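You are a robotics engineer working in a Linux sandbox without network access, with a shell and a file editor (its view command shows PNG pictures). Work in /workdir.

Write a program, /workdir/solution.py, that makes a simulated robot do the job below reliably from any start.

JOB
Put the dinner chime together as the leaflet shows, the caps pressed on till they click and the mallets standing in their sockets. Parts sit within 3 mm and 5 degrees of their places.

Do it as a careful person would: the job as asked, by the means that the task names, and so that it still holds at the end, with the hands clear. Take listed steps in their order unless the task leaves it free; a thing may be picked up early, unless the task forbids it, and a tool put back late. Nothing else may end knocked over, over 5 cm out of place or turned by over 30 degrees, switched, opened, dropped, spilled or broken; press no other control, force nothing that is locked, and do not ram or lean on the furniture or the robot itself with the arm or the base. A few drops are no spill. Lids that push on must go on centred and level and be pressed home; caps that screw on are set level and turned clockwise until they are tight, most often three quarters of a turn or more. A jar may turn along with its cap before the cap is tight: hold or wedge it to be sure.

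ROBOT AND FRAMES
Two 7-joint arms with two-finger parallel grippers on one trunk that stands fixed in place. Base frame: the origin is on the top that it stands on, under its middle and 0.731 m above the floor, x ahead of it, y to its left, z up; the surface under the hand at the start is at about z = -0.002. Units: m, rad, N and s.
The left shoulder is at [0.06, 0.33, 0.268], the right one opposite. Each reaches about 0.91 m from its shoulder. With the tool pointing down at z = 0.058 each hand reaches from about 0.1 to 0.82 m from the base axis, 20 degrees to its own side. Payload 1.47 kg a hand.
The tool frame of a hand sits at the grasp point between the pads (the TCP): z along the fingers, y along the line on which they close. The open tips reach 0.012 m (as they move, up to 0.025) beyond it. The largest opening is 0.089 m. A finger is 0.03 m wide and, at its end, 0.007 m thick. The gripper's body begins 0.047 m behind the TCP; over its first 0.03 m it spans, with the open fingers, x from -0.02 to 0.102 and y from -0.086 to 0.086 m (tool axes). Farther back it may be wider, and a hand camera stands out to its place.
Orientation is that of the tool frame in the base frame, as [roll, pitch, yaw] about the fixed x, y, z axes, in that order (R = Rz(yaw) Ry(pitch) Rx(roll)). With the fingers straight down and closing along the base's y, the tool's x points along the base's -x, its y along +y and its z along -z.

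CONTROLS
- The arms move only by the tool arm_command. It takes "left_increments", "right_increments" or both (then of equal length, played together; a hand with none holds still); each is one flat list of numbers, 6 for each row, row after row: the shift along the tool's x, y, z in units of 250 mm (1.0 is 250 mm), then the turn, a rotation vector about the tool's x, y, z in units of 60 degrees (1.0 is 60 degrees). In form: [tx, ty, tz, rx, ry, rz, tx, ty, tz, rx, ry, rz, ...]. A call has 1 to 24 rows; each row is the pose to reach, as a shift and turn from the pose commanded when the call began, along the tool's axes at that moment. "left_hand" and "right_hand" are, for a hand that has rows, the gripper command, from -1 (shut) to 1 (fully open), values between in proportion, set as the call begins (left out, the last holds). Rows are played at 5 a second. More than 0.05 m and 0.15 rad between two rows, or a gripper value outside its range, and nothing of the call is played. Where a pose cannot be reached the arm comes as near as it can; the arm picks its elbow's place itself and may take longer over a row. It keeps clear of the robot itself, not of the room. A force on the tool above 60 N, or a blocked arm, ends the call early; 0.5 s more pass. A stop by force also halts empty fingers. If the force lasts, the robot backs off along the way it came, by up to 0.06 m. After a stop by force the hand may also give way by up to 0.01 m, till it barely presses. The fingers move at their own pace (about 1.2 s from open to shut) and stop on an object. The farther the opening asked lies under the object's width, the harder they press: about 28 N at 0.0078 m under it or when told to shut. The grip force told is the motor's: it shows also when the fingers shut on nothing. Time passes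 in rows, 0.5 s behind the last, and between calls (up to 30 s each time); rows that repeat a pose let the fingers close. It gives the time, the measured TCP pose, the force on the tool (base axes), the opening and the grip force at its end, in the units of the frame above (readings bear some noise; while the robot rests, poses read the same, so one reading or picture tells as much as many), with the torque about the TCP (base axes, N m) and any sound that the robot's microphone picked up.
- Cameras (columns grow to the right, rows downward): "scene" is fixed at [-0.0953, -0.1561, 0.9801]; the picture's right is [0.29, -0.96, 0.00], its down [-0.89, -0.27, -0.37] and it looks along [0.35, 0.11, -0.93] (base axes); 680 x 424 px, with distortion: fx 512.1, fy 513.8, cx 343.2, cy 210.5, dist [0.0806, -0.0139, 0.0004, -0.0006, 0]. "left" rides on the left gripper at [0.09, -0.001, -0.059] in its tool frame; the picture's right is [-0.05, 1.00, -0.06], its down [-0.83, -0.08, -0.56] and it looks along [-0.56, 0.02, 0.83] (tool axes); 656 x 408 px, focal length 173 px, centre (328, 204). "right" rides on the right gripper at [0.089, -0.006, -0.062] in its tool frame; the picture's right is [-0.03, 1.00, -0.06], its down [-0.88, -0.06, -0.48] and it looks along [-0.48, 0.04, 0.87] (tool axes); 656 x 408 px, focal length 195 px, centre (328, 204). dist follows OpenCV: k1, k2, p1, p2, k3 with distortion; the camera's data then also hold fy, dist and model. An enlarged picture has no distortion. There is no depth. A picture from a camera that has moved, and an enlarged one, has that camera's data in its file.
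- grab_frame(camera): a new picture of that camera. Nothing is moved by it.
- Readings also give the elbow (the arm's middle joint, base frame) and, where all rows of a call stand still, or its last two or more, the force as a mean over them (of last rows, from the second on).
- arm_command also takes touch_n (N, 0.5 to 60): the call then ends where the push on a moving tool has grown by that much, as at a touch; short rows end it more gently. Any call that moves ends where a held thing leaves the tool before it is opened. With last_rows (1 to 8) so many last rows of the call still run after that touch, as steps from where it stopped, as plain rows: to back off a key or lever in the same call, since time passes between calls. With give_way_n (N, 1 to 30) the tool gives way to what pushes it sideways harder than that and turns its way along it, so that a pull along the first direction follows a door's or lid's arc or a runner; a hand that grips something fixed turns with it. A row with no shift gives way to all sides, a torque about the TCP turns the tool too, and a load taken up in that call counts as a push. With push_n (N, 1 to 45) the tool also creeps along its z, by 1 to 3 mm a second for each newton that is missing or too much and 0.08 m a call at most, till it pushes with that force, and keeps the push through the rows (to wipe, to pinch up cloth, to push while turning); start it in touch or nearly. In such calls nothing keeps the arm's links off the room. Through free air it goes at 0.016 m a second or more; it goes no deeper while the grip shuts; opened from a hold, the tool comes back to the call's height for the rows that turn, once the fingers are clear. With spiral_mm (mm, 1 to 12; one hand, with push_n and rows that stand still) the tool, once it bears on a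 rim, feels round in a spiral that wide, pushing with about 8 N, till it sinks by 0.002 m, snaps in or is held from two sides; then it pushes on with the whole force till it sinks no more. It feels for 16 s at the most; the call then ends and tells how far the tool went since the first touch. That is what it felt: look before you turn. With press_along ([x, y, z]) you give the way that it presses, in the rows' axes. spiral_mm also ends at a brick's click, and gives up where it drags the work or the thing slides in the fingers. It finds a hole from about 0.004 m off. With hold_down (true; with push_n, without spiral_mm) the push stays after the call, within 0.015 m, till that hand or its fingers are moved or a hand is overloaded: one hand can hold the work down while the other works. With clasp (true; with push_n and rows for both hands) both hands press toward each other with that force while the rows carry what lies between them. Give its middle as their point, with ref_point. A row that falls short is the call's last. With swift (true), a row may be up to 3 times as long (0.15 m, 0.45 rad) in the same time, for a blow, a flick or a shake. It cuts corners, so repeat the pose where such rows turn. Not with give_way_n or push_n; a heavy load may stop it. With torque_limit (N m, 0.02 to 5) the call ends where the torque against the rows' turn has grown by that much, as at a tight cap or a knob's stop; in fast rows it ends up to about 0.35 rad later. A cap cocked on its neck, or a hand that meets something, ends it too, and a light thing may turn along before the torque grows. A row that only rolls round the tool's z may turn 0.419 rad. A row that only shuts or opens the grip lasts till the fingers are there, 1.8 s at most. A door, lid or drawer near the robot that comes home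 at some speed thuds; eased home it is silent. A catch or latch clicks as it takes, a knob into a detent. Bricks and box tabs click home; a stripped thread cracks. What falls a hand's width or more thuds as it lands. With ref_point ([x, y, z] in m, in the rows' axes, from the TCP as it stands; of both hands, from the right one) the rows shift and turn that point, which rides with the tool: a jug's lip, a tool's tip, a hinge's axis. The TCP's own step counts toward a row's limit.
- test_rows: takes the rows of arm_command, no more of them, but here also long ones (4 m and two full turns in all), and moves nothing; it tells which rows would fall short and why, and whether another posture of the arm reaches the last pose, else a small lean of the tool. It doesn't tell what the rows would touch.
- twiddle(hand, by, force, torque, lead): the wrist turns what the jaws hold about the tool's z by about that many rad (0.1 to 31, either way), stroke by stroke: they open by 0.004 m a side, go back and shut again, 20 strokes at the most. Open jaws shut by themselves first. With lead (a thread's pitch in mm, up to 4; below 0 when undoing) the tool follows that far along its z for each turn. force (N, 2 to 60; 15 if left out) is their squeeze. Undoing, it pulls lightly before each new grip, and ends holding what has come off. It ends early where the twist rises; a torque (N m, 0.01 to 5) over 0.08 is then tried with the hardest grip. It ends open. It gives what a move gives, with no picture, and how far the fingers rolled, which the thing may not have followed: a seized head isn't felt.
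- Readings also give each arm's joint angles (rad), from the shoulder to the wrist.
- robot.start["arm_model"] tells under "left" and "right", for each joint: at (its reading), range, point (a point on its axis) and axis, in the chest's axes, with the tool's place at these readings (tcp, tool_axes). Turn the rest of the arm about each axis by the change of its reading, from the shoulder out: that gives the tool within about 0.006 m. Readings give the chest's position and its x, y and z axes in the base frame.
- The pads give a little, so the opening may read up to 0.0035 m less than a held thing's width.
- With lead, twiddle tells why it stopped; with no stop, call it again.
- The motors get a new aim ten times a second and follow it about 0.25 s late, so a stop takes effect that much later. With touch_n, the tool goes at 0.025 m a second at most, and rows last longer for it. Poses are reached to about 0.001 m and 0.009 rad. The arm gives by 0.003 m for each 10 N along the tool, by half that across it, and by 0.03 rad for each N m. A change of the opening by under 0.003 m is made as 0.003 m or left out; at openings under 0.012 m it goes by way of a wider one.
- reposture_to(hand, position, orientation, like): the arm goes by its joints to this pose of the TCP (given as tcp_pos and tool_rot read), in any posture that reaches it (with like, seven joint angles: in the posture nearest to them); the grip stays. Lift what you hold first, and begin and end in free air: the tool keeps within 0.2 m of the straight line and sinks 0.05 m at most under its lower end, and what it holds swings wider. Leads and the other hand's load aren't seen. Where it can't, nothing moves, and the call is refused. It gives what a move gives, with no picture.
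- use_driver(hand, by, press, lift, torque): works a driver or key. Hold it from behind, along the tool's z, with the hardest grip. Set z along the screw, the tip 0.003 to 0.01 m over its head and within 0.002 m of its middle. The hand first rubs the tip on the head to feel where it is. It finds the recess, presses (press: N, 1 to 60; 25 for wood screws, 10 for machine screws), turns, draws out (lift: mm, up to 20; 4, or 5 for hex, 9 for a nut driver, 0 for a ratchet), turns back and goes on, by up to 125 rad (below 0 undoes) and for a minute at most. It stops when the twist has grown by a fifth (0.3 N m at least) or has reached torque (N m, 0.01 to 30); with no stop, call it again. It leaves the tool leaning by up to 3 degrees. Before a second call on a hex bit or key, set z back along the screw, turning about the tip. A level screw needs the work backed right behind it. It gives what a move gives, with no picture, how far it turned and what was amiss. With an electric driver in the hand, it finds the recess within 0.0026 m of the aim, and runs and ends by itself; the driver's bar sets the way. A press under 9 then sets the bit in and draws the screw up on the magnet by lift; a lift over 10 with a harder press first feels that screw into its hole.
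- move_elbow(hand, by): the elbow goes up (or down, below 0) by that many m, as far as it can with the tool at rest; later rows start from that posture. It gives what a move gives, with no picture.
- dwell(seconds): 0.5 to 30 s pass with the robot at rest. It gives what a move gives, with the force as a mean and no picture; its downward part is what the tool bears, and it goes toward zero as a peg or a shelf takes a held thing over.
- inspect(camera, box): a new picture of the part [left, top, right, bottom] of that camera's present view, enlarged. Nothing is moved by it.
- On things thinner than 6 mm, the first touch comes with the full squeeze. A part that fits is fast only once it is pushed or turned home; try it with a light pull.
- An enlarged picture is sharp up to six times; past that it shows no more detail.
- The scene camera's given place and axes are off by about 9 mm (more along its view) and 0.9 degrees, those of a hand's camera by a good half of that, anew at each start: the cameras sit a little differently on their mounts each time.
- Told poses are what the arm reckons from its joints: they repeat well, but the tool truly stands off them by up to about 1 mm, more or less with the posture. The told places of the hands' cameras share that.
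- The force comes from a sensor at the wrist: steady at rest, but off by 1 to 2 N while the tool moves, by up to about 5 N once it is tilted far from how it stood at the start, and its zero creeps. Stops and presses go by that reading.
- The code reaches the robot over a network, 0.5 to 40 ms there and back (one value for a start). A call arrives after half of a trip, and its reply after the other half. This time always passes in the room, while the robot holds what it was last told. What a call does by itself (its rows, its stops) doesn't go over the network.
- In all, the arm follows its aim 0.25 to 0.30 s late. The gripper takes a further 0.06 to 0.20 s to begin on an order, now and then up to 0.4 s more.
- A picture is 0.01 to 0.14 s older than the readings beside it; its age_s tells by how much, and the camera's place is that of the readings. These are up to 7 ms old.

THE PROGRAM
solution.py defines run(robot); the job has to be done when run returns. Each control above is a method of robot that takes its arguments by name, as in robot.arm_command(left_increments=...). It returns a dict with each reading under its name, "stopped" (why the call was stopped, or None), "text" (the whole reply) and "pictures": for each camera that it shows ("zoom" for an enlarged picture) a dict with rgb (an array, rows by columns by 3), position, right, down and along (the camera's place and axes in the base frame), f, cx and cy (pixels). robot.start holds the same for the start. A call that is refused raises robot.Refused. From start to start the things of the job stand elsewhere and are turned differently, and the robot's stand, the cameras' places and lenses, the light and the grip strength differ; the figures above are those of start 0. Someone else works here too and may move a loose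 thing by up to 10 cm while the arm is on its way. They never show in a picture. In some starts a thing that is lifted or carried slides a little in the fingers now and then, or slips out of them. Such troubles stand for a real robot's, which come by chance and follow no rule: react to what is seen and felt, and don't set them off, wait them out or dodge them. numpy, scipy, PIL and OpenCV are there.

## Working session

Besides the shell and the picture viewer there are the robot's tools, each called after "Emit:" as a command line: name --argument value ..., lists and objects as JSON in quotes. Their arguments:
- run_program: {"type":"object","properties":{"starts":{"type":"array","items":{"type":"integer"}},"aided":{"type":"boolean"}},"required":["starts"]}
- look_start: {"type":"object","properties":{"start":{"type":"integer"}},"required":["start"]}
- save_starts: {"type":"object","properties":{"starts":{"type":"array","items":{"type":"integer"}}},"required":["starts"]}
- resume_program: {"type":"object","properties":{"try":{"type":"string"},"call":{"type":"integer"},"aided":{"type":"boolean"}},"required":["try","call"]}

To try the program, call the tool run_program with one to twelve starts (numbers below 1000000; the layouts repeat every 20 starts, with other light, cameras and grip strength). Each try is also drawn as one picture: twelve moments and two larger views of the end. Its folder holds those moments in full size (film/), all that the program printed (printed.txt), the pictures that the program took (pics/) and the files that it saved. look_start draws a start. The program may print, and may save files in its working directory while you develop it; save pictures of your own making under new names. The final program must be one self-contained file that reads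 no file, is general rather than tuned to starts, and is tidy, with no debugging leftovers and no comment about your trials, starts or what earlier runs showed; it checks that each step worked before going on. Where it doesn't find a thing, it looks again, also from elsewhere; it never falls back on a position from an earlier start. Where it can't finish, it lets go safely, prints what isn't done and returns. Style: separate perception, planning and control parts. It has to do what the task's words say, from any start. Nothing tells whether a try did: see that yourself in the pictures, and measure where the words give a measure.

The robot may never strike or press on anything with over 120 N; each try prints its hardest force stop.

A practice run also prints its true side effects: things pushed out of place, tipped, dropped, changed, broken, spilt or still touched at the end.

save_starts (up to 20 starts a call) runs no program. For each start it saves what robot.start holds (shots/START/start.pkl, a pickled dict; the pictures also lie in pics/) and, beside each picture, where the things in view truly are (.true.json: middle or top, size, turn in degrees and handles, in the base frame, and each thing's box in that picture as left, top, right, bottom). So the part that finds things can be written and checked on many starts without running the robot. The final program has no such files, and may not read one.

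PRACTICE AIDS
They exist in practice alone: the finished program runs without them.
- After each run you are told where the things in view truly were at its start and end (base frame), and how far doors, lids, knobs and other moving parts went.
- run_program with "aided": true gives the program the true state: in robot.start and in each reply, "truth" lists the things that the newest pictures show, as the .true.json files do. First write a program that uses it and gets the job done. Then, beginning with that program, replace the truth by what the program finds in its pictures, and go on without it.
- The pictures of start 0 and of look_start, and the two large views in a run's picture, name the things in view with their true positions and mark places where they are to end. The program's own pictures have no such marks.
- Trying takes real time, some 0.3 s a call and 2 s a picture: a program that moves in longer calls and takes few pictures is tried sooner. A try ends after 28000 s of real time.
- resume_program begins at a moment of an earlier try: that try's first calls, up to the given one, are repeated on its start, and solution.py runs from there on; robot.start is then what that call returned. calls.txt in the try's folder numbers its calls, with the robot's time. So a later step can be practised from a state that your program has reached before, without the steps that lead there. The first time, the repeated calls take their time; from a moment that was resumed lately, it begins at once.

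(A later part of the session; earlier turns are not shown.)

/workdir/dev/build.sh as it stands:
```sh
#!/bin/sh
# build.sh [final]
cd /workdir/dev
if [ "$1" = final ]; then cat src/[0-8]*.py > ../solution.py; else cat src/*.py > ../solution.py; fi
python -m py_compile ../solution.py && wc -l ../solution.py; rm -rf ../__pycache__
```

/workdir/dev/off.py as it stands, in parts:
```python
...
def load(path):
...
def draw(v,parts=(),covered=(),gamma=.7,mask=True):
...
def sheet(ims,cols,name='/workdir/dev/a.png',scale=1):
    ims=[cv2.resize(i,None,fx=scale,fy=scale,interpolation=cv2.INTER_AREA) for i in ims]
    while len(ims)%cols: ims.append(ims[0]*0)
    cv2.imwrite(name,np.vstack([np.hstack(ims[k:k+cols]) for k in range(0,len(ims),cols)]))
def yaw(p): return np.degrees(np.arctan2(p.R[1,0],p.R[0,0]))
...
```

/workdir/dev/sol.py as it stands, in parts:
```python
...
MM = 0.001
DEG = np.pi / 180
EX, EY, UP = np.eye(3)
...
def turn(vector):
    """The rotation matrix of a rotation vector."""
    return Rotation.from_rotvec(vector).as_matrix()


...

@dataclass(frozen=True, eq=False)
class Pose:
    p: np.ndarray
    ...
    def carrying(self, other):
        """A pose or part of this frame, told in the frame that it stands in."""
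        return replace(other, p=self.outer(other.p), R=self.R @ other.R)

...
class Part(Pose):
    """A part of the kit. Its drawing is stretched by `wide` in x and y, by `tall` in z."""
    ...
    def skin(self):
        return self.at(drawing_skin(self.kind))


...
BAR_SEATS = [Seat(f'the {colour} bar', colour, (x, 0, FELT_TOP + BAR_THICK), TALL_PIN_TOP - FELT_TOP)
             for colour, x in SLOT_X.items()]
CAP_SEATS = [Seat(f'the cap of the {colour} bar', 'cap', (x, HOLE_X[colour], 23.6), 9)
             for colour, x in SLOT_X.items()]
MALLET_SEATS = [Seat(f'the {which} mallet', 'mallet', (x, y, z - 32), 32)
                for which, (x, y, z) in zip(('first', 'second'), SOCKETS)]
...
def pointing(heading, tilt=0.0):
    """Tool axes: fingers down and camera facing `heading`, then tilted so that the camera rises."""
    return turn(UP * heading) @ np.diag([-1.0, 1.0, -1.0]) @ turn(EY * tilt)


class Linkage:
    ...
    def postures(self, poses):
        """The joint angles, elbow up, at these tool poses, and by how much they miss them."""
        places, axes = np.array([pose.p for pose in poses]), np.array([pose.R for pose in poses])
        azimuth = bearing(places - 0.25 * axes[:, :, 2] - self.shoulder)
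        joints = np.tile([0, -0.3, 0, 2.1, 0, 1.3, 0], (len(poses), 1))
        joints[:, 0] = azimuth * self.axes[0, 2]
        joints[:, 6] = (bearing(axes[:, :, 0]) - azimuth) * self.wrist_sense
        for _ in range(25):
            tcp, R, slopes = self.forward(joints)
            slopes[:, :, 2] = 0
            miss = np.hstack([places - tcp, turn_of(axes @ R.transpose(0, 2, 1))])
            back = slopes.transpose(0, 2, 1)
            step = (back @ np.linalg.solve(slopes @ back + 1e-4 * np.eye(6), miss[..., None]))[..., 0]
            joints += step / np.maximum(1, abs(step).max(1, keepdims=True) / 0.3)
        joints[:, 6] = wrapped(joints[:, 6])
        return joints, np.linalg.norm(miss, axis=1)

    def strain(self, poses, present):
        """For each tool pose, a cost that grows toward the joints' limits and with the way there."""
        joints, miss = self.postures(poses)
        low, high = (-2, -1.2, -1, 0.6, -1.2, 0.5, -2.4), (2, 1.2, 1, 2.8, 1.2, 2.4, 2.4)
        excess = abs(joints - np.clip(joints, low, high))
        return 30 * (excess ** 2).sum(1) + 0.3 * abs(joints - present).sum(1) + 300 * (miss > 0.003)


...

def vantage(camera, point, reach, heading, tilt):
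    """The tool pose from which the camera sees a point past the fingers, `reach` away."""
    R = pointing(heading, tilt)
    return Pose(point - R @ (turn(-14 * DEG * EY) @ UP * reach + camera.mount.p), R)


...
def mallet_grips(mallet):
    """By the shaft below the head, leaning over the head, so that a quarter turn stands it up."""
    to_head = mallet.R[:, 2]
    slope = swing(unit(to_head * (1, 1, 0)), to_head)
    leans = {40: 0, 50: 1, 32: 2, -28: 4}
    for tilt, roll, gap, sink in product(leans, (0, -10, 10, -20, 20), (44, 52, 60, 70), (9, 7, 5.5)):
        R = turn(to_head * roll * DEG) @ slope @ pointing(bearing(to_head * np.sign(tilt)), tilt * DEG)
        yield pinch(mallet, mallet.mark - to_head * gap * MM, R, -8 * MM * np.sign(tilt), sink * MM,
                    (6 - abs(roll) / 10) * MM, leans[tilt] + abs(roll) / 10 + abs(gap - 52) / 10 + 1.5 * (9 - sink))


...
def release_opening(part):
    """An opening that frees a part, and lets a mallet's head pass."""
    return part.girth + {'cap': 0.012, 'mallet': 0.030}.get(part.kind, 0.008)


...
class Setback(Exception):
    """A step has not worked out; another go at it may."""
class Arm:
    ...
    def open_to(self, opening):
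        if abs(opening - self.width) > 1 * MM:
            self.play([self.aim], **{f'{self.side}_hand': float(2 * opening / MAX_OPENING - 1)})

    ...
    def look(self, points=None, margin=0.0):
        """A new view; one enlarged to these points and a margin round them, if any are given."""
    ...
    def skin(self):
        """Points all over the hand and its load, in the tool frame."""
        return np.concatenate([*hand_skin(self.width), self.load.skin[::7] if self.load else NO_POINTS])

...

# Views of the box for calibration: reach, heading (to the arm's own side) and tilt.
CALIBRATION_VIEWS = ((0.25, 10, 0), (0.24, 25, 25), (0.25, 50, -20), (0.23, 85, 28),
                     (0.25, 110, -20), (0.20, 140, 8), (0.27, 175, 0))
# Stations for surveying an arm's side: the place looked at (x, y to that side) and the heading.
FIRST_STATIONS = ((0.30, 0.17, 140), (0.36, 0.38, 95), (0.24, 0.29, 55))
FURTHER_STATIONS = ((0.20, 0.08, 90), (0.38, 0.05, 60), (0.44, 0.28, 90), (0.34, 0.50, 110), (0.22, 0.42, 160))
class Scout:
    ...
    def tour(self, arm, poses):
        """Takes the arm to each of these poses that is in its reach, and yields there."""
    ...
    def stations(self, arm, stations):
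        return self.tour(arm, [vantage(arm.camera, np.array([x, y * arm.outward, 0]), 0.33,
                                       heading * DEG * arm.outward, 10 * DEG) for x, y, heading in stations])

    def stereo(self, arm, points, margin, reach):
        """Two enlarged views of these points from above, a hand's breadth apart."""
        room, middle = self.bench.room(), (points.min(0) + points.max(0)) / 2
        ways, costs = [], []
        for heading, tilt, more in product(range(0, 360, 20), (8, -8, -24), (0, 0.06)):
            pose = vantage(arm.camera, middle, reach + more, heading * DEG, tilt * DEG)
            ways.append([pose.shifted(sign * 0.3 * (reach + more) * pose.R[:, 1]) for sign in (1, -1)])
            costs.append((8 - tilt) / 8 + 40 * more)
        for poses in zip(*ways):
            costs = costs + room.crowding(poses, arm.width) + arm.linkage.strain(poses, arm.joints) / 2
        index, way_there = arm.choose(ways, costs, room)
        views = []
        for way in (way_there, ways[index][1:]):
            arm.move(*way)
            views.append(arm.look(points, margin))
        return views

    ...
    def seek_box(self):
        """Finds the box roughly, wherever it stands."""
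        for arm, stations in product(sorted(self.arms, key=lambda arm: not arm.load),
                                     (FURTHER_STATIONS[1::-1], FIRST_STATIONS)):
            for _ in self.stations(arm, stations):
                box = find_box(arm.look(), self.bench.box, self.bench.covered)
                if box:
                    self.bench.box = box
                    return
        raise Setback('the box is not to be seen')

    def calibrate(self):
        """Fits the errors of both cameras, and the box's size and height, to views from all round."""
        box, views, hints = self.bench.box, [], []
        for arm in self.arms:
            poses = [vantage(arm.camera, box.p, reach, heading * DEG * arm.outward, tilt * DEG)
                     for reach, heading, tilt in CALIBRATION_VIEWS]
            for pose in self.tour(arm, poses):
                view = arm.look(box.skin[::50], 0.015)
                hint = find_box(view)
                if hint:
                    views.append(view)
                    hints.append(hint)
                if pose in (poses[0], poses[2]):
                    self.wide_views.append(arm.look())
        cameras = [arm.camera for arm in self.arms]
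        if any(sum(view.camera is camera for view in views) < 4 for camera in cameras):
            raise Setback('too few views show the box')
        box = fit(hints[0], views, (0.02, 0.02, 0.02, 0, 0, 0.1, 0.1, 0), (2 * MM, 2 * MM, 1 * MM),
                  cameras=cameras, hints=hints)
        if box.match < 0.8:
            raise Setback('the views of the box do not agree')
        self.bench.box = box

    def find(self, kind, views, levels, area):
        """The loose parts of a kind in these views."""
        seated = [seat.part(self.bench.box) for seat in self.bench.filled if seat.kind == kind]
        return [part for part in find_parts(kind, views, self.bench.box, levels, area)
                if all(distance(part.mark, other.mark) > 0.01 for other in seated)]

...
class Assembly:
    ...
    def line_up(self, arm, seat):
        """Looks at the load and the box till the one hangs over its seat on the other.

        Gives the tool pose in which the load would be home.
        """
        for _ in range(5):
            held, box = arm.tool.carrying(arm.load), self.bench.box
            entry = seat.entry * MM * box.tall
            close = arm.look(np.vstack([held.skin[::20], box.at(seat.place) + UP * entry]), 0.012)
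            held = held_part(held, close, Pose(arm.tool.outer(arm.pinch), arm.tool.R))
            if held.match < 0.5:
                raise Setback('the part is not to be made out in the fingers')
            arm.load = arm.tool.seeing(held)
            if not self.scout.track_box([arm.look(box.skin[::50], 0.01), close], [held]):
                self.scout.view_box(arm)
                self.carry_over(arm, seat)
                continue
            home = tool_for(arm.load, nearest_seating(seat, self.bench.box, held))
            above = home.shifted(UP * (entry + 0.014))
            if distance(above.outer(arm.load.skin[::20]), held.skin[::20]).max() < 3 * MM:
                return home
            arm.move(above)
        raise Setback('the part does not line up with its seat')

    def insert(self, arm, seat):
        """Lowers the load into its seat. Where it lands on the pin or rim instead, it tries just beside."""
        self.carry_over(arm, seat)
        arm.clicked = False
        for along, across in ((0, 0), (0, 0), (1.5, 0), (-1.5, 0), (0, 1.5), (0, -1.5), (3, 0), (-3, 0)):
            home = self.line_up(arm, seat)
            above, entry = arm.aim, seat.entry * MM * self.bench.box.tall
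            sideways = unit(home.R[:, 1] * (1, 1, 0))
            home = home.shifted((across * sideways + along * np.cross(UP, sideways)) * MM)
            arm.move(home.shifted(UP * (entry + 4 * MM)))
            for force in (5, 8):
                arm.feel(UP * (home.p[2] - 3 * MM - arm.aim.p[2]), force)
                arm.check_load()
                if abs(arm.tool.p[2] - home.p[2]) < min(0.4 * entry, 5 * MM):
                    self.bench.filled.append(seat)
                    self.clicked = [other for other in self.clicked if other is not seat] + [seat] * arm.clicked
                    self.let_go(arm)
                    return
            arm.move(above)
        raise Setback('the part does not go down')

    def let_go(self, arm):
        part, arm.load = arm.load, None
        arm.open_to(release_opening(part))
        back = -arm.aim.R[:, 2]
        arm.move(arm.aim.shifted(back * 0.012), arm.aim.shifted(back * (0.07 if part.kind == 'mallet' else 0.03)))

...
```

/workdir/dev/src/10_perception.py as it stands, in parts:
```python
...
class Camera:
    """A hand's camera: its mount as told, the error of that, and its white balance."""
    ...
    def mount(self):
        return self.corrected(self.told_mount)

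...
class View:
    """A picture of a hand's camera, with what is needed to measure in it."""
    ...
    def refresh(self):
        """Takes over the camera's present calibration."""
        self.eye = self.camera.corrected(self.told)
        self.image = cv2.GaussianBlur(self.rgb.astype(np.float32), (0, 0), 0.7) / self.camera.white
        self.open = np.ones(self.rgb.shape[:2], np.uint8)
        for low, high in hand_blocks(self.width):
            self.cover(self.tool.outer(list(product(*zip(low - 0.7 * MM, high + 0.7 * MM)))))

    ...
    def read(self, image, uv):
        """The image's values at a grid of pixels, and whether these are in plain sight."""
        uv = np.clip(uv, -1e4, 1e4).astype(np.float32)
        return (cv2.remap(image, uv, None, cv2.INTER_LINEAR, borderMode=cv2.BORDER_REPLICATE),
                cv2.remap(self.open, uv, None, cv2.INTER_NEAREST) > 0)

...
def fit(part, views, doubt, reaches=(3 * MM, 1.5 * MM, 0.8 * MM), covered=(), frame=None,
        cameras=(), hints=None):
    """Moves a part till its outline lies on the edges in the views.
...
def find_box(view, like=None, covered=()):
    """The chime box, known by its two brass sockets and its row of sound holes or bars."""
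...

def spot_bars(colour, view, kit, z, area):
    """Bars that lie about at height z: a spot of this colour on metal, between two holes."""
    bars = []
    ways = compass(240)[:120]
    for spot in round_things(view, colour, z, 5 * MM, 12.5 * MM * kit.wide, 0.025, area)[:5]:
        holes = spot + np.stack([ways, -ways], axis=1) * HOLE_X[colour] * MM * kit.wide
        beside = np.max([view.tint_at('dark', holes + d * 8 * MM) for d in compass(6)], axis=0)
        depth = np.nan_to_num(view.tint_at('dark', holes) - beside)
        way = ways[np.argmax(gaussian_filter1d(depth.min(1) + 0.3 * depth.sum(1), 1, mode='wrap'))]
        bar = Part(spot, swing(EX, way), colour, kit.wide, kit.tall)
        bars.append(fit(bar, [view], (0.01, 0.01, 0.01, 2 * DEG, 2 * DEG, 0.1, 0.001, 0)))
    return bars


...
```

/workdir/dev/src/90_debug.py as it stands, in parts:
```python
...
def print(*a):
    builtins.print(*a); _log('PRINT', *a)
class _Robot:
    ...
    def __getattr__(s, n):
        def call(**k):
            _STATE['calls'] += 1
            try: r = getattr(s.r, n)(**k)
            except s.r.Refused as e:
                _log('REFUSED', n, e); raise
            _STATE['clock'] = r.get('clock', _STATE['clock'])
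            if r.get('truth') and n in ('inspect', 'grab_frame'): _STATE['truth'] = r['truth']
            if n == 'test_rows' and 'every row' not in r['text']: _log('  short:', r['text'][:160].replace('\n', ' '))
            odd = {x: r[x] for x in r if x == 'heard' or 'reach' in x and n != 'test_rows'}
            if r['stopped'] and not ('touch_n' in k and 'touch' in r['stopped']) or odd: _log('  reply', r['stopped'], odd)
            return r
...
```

View /workdir/runs/009_start0/film.png

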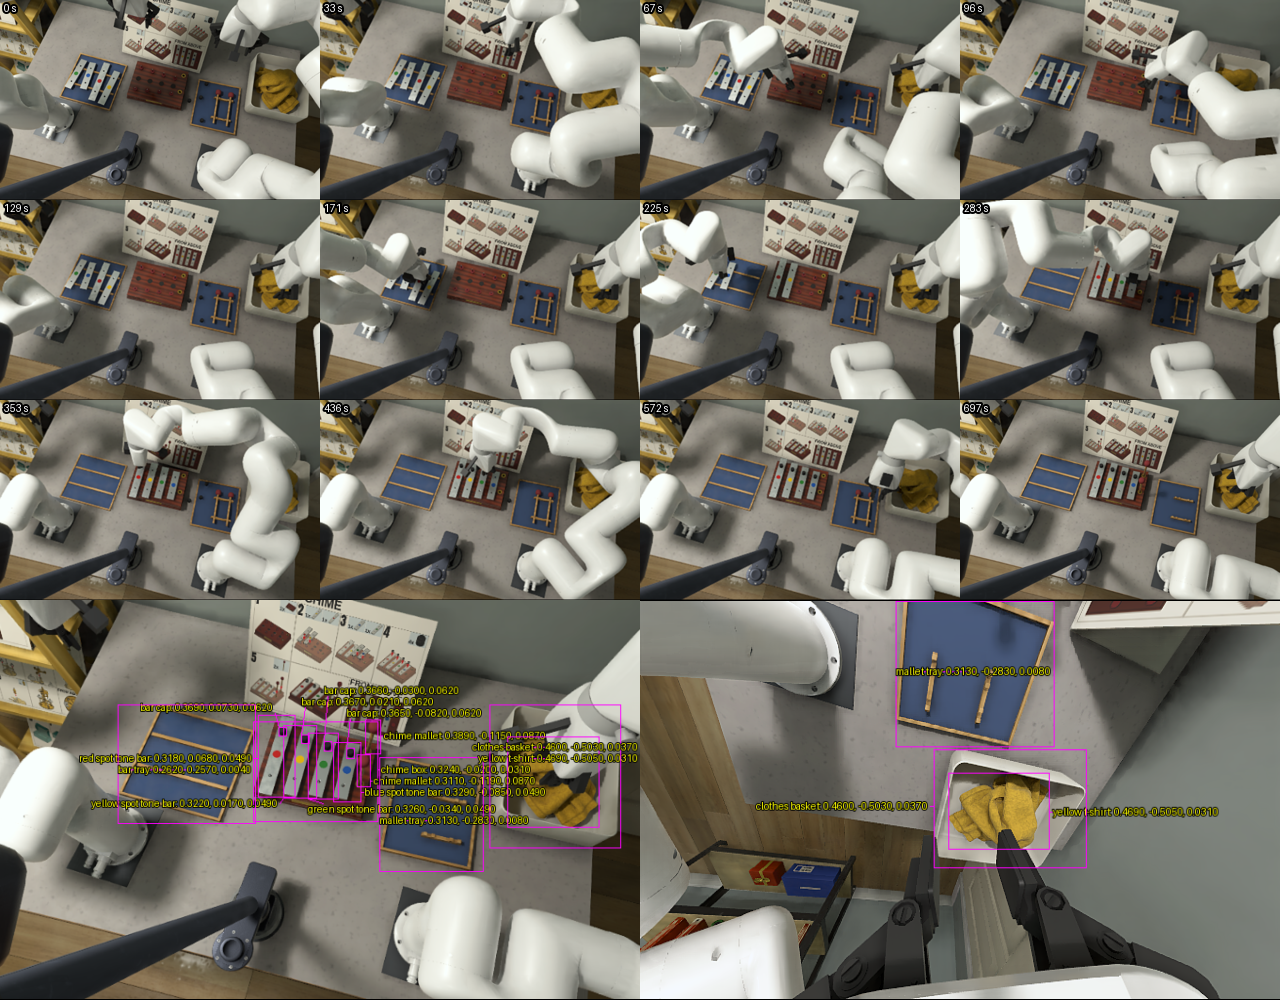

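```bash
cd /workdir/dev
cat >> off.py <<'E'
ALL={s.name:s for s in BAR_SEATS+CAP_SEATS+MALLET_SEATS}
def dump(run):
    d=pickle.load(open(glob.glob(f'/workdir/runs/{run}/dump.pkl')[0],'rb')); cams={}; views=[]
    for side,c in d['cams'].items():
        p,R=c['mount']; cam=cams[side]=Camera(dict(right=R[:,0],down=R[:,1],along=R[:,2],position=p,f=c['f'],rgb=np.zeros((408,656,3))),Pose(np.zeros(3),np.eye(3)))
        cam.error,cam.white=c['error'],c['white']
    class L(dict):
        def __missing__(s,k):
            e=d['views'][k]; p,R=e['told']
            v=View(dict(right=R[:,0],down=R[:,1],along=R[:,2],position=p,f=e['f'],cx=e['centre'][0]+.5,cy=e['centre'][1]+.5,rgb=cv2.imdecode(e['rgb'],1)),cams[e['side']],Pose(*e['tool']),e['width'])
            v.side,v.truth,v.pinch,v.k=e['side'],e['truth'],e['pinch'],k
            v.load=e['load'] and Part(**e['load']); v.box=e['box'] and Part(**e['box']); v.filled=[ALL[n] for n in e['filled']]; v.covered=[x.kind for x in v.filled if x in BAR_SEATS]
            s[k]=v; return v
    return d,cams,L()
E
sed -i "s/not ('touch_n' in k and 'touch' in r\['stopped'\])/'as much as was asked' not in r['stopped']/" src/90_debug.py
python - <<'E'
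from off import *
d,cams,V=dump('009_start0')
last=None
for k,e in enumerate(d['views']):
    b=[t['centre'] for t in e['truth'] if 'basket' in t['name']]
    if b and b!=last: print(k,b); last=b
for ks in ([k for k in range(8,26) if V[k].f>200],list(range(8,26)),list(range(7,38))):
    for c in cams.values(): pass
    vs=[V[k] for k in ks]
    b=fit(V[30].box,vs,(0.02,0.02,0.02,0,0,0.1,0.1,0),(2*MM,2*MM,1*MM),cameras=list(cams.values()))
    print(len(ks),b.p*1000,yaw(b),b.wide,b.match,[c.error*1000 for c in cams.values()])
for v in V.values(): v.refresh()
ims=[draw(V[k],[V[k].tool.carrying(V[k].load)] if V[k].load else []) for k in (2,3,84,85,86,63,64,78,82)]
sheet(ims,3,scale=.8)
E
tail -32 ../runs/009_start0/log.txt | grep -v reply| cut -c1-190 | sed 's/  */ /g' | grep -v "sits True [cryg]"
```

```text
0 [[0.459, -0.502, 0.037]]
90 [[0.459, -0.503, 0.037]]
94 [[0.46, -0.503, 0.037]]
14 [324.423 -19.537  39.149] -85.73473151009087 0.9871561306566253 0.9403902699812884 [array([ 0.082,  3.568, -0.927, -3.548, -6.343, -2.878]), array([-1.866,  3.714, -3.964, -9.634,  7.97 ,  8.417])]
18 [324.425 -19.536  39.184] -85.71788729993656 0.9872477058745632 0.9448537150073669 [array([ 0.089,  3.505, -1.004, -3.649, -6.374, -3.143]), array([-1.866,  3.763, -4.004, -9.823,  8.007,  8.098])]
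31 [324.376 -19.524  39.105] -85.6870426715149 0.9825509904156652 0.9497935590421139 [array([ 0.151,  2.961,  0.071, -4.248, -6.659, -3.81 ]), array([-2.103,  3.42 , -2.815, -9.65 ,  8.731,  7.861])]
 629.1 c425 v96 choose right cost3.4 rank0 [376.9 -97.1 100.6] h130 tilt62 roll0 top155 q[ 1.6 -1.1 -1.6 2.4 -0.9 1.6 0.7]
 636.0 c428 v97 held mallet m0.50 at[ 390.5 -115. 55.9] err[-0.8 0.4 1.3] tilt1.0/0 tall0.954/0.950 moved [2. 0.9 0.8] [-0.1 0.9 -0.4] w7.7/7.9
 636.0 c429 v98 track True box m1.00 at[322.4 -18.2 39.3] err[-1.6 1.8 -0.8] tilt0.0/0 dyaw0.5
 639.5 c431 v98 feel True of-37.6 z100.5 w7.7 F[-0.7 -1.6 1.6]
 642.8 c433 v98 SEATED the first mallet
 644.2 c435 v98 choose right cost1.6 rank0 [ 368.1 -230.6 139.4] h80 tilt8 roll0 top139 q[ 2. 0.5 -0.9 2.2 -0.6 1.3 2.4]
 651.6 c440 v100 examine mallet m0.90 at[ 230.1 -288.9 19.4] err[-0.9 0.3 2. ] tilt90.3/90 tall0.953/0.950
 651.6 c441 v100 choose right cost10.8 rank0 [ 320.5 -281.5 38.9] h-175 tilt-28 roll0 top139 q[ 1.4 -0.6 -1. 2.6 -0.7 1.1 2.6]
 662.8 c445 v100 feel False of-48.4 z78.9 w19.5 F[-0.2 -0.7 0.5]
 665.4 c447 v101 feel False of-40.0 z39.5 w19.5 F[-0.3 -0.7 0.6]
 668.5 c449 v101 picked; hover fit mallet m0.66 at[ 231.3 -288.7 19.4] err[0.3 0.4 2. ] tilt90.3/90 tall0.953/0.950
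 668.5 c450 v101 choose right cost4.7 rank0 [ 297.5 -102.7 101.5] h129 tilt62 roll0 top156 q[ 1.8 -1.1 -1.6 2.4 -0.9 1.5 0.9]
 675.4 c453 v102 held mallet m0.57 at[ 311.1 -119.3 57. ] err[-1.3 0.4 1.3] tilt0.6/0 tall0.953/0.950 moved [ 2.1 0.2 -0.1] [-0. 0.6 -0.1] w7.7/7.9
 675.4 c454 v103 track True box m0.98 at[323. -18.4 39.3] err[-1. 1.6 -0.8] tilt0.0/0 dyaw0.3
 678.9 c456 v103 feel True of-37.6 z101.4 w7.7 F[-0.3 -0.6 1.1]
 682.2 c458 v103 SEATED the second mallet
 682.2 c459 v103 choose right cost1.0 rank0 [353.4 62.7 266. ] h120 tilt8 roll0 top266 q[ 2.1 0.3 -0.7 2.2 -0.6 1.4 2.6]
 688.6 c463 v105 track True box m0.92 at[323.8 -19.6 39.3] err[-0.2 0.4 -0.8] tilt0.0/0 dyaw0.3
 688.6 c463 v105 sits True blue m1.00 at[328.8 -85.5 52.4] err[-0.2 -0.5 -0.4] tilt0.2/0 dyaw0.1 off [ 0. -0.6 -0.3]
 688.6 c463 v105 sits True mallet m0.59 at[ 390.6 -113.9 12.6] err[ 0.1 -1. 2. ] tilt1.9/2 tall0.957/0.950 off [-0. 0. 2.]
 688.6 c463 v105 sits True mallet m0.52 at[ 311.6 -119.9 11.1] err[-0. -0. 0.7] tilt0.8/1 tall0.957/0.950 off [-0. 0. 0.5]
 696.6 c465 v105 PRINT The chime is put together.
 696.6 c465 v105 PRINT clock 697 calls 465 views 106 cpu 33
```

View /workdir/dev/a.png

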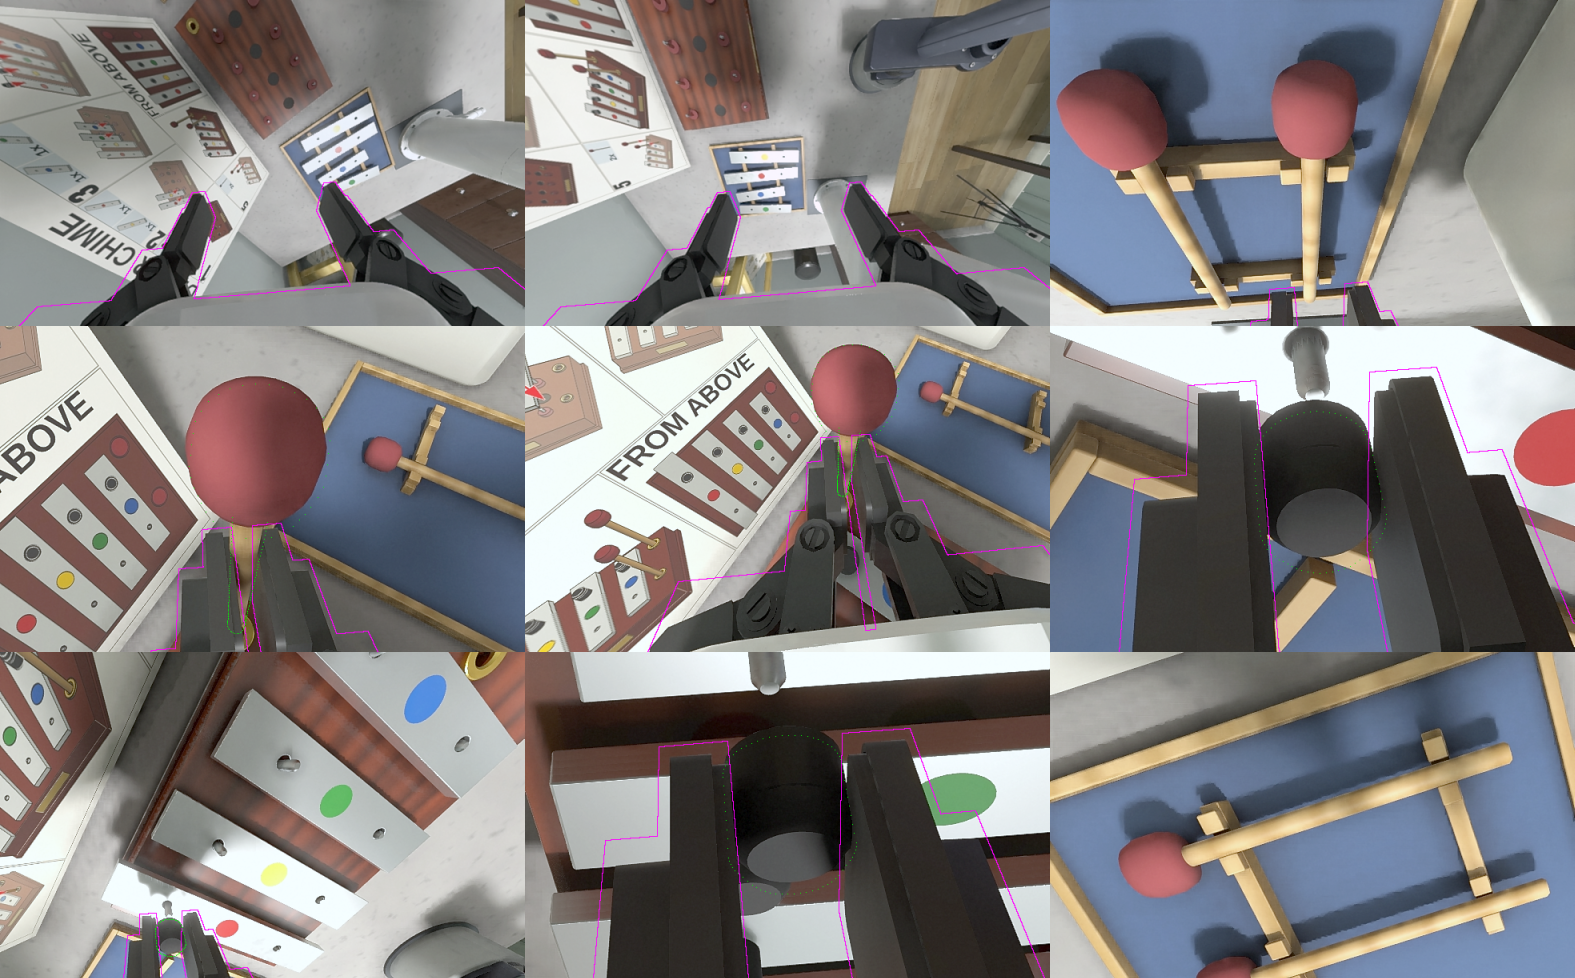

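```bash
cd /workdir/dev; cat > ed.py <<'E'
import glob
def sub(old,new,count=1):
    hits=[(f,open(f).read()) for f in sorted(glob.glob('/workdir/dev/src/*.py'))]
    hits=[(f,s) for f,s in hits if old in s]
    n=sum(s.count(old) for f,s in hits)
    assert n==count or count==0 and n, (n,old[:80])
    for f,s in hits: open(f,'w').write(s.replace(old,new))
def block(start,end,new):
    hits=[(f,open(f).read()) for f in sorted(glob.glob('/workdir/dev/src/*.py'))]
    hits=[(f,s) for f,s in hits if start in s]
    assert len(hits)==1 and hits[0][1].count(start)==1,start
    f,s=hits[0]; a=s.index(start); b=s.index(end,a+len(start)) if end else len(s)
    open(f,'w').write(s[:a]+new+s[b:])
E
python - <<'E'
from ed import *
sub("joints = np.tile([0, -0.3, 0, 2.1, 0, 1.3, 0], (len(poses), 1))\n        joints[:, 0] = azimuth * self.axes[0, 2]","joints = np.tile([0.85, -0.4, -0.7, 2.1, -0.25, 1.3, 0], (len(poses), 1))\n        joints[:, 0] += azimuth * self.axes[0, 2]")
sub("The joint angles, elbow up, at","The joint angles, elbow up and a little out, at")
sub("low, high = (-2, -1.2, -1, 0.6, -1.2, 0.5, -2.4), (2, 1.2, 1, 2.8, 1.2, 2.4, 2.4)","low, high = (-2.6, -1.3, -1, 0.6, -1.4, 0.5, -2.45), (2.6, 1.3, 1, 2.9, 1.4, 2.4, 2.3)")
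block("def vantage(","@dataclass(frozen=True, eq=False)\nclass Grip",'''def vantage(camera, point, reach, heading, tilt, ahead=14, aside=0):
    """The tool pose from which the camera sees a point, `reach` away, so many degrees `ahead`
    and `aside` of the fingers' direction. Heading and tilt are in degrees too."""
    R = pointing(heading * DEG, tilt * DEG)
    ray = turn(-ahead * DEG * EY) @ turn(aside * DEG * EX) @ UP
    return Pose(point - R @ (ray * reach + camera.mount.p), R)


''')
block("# Views of the box for calibration","# Stations for surveying",'''# Views of the box for calibration: the arguments of vantage, with headings to the arm's own side.
CALIBRATION_VIEWS = ((0.28, 15, 10, 14, -30), (0.28, 15, 10, 14, 30), (0.25, 50, -20, 12, 0), (0.21, 85, 30, 28, 0),
                     (0.26, 110, -5, 38, 0), (0.20, 140, 8, 16, 0), (0.28, 175, 5, 14, -30), (0.28, 175, 5, 14, 30))
''')
sub("FIRST_STATIONS = (","MIDDLE_STATIONS = ((0.22, 0.0, 10), (0.30, -0.10, 70), (0.38, 0.0, 170))\nFIRST_STATIONS = (")
sub("heading * DEG * arm.outward, 10 * DEG) for","heading * arm.outward, 16, 20) for")
sub("reach + more, heading * DEG, tilt * DEG)","reach + more, heading, tilt)")
sub('''        for arm, stations in product(sorted(self.arms, key=lambda arm: not arm.load),
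                                     (FURTHER_STATIONS[1::-1], FIRST_STATIONS)):
            for _ in self.stations(arm, stations):''','''        for arm in sorted(self.arms, key=lambda arm: not arm.load):
            for _ in self.stations(arm, MIDDLE_STATIONS):''')
block("        box, views, hints = self.bench.box, [], []","    def find(self",'''        box, views = self.bench.box, []
        for arm in self.arms:
            poses = [vantage(arm.camera, box.p, reach, heading * arm.outward, *angles)
                     for reach, heading, *angles in CALIBRATION_VIEWS]
            for pose in self.tour(arm, poses):
                views.append(arm.look(box.skin[::50], 0.012))
                if pose in poses[:2]:
                    self.wide_views.append(arm.look())
        box = calibrated([arm.camera for arm in self.arms], views)
        if box is None:
            raise Setback('the views of the box do not agree')
        self.bench.box = box

''')
sub("def spot_bars(",'''def calibrated(cameras, views):
    """Fits these cameras' errors to views of the empty box, and gives the box; None if the views disagree."""
    hints = {view: box for view in views if (box := find_box(view))}
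    if any(sum(view.camera is camera for view in hints) < 3 for camera in cameras):
        return None
    doubt = (0.02, 0.02, 0.02, 0, 0, 0.1, 0.1, 0)
    box = max(hints.values(), key=lambda box: box.match)
    box = fit(box, list(hints), doubt, (2 * MM, 2 * MM), cameras=cameras, hints=list(hints.values()))
    for view in views:
        view.refresh()
    box = fit(box, views, doubt, (4 * MM, 2 * MM, 1 * MM, 1 * MM), cameras=cameras)
    return box if box.match > 0.8 else None


def spot_bars(''')
sub("leans = {40: 0, 50: 1, 32: 2, -28: 4}","leans = {40: 0, 50: 1, 32: 2, -28: 10}")
sub('''    def let_go(self, arm):
        part, arm.load = arm.load, None
        arm.open_to(release_opening(part))''','''    def let_go(self, arm, opening):
        part, arm.load = arm.load, None
        arm.open_to(opening)''')
sub("                    self.let_go(arm)\n","                    self.let_go(arm, release_opening(arm.load))\n")
sub("        self.let_go(arm)\n","        self.let_go(arm, arm.load.girth + 0.008)\n")
sub("if held.match < 0.5:","if held.match < 0.35:")
E
cat > rep.py <<'E'
import sys,glob,re
for r in sorted(glob.glob(f'/workdir/runs/{sys.argv[1]}'),key=lambda r:int(r.split('start')[-1])):
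    L=[re.sub(' +',' ',l).strip() for l in open(r+'/log.txt')]
    print('==',r.split('/')[-1],L[-1].split('PRINT')[-1])
    for l in L:
        m=re.search(r' m(\d\.\d\d) ',l); m=float(m[1]) if m else 1
        e=re.search(r'err\[(.*?)\]',l); e=max(abs(float(x)) for x in e[1].split()) if e else 0
        c=re.search(r'cost([\d.]+) rank(\d+)',l)
        mv=re.search(r'moved \[(.*?)\] \[(.*?)\]',l); mv=max(abs(float(x)) for x in (mv[1]+' '+mv[2]).split()) if mv else 0
        if 'seek' in l or 'clock' in l or 'put together' in l: continue
        if ' survey' in l: show=e>5
        else: show=m<0.6 or e>2.0 or mv>2.5 or 'PRINT' in l or 'REFUSED' in l or ('reply' in l and 'snap' not in l) or 'None' in l and 'reply' not in l and 'tilt' not in l or c and (float(c[1])>30 or int(c[2])>0) or ' False ' in l and 'feel' not in l
        if show: print(re.sub(r' q\[.*','',l)[:170])
E
./build.sh
```

```text
1776 ../solution.py
```

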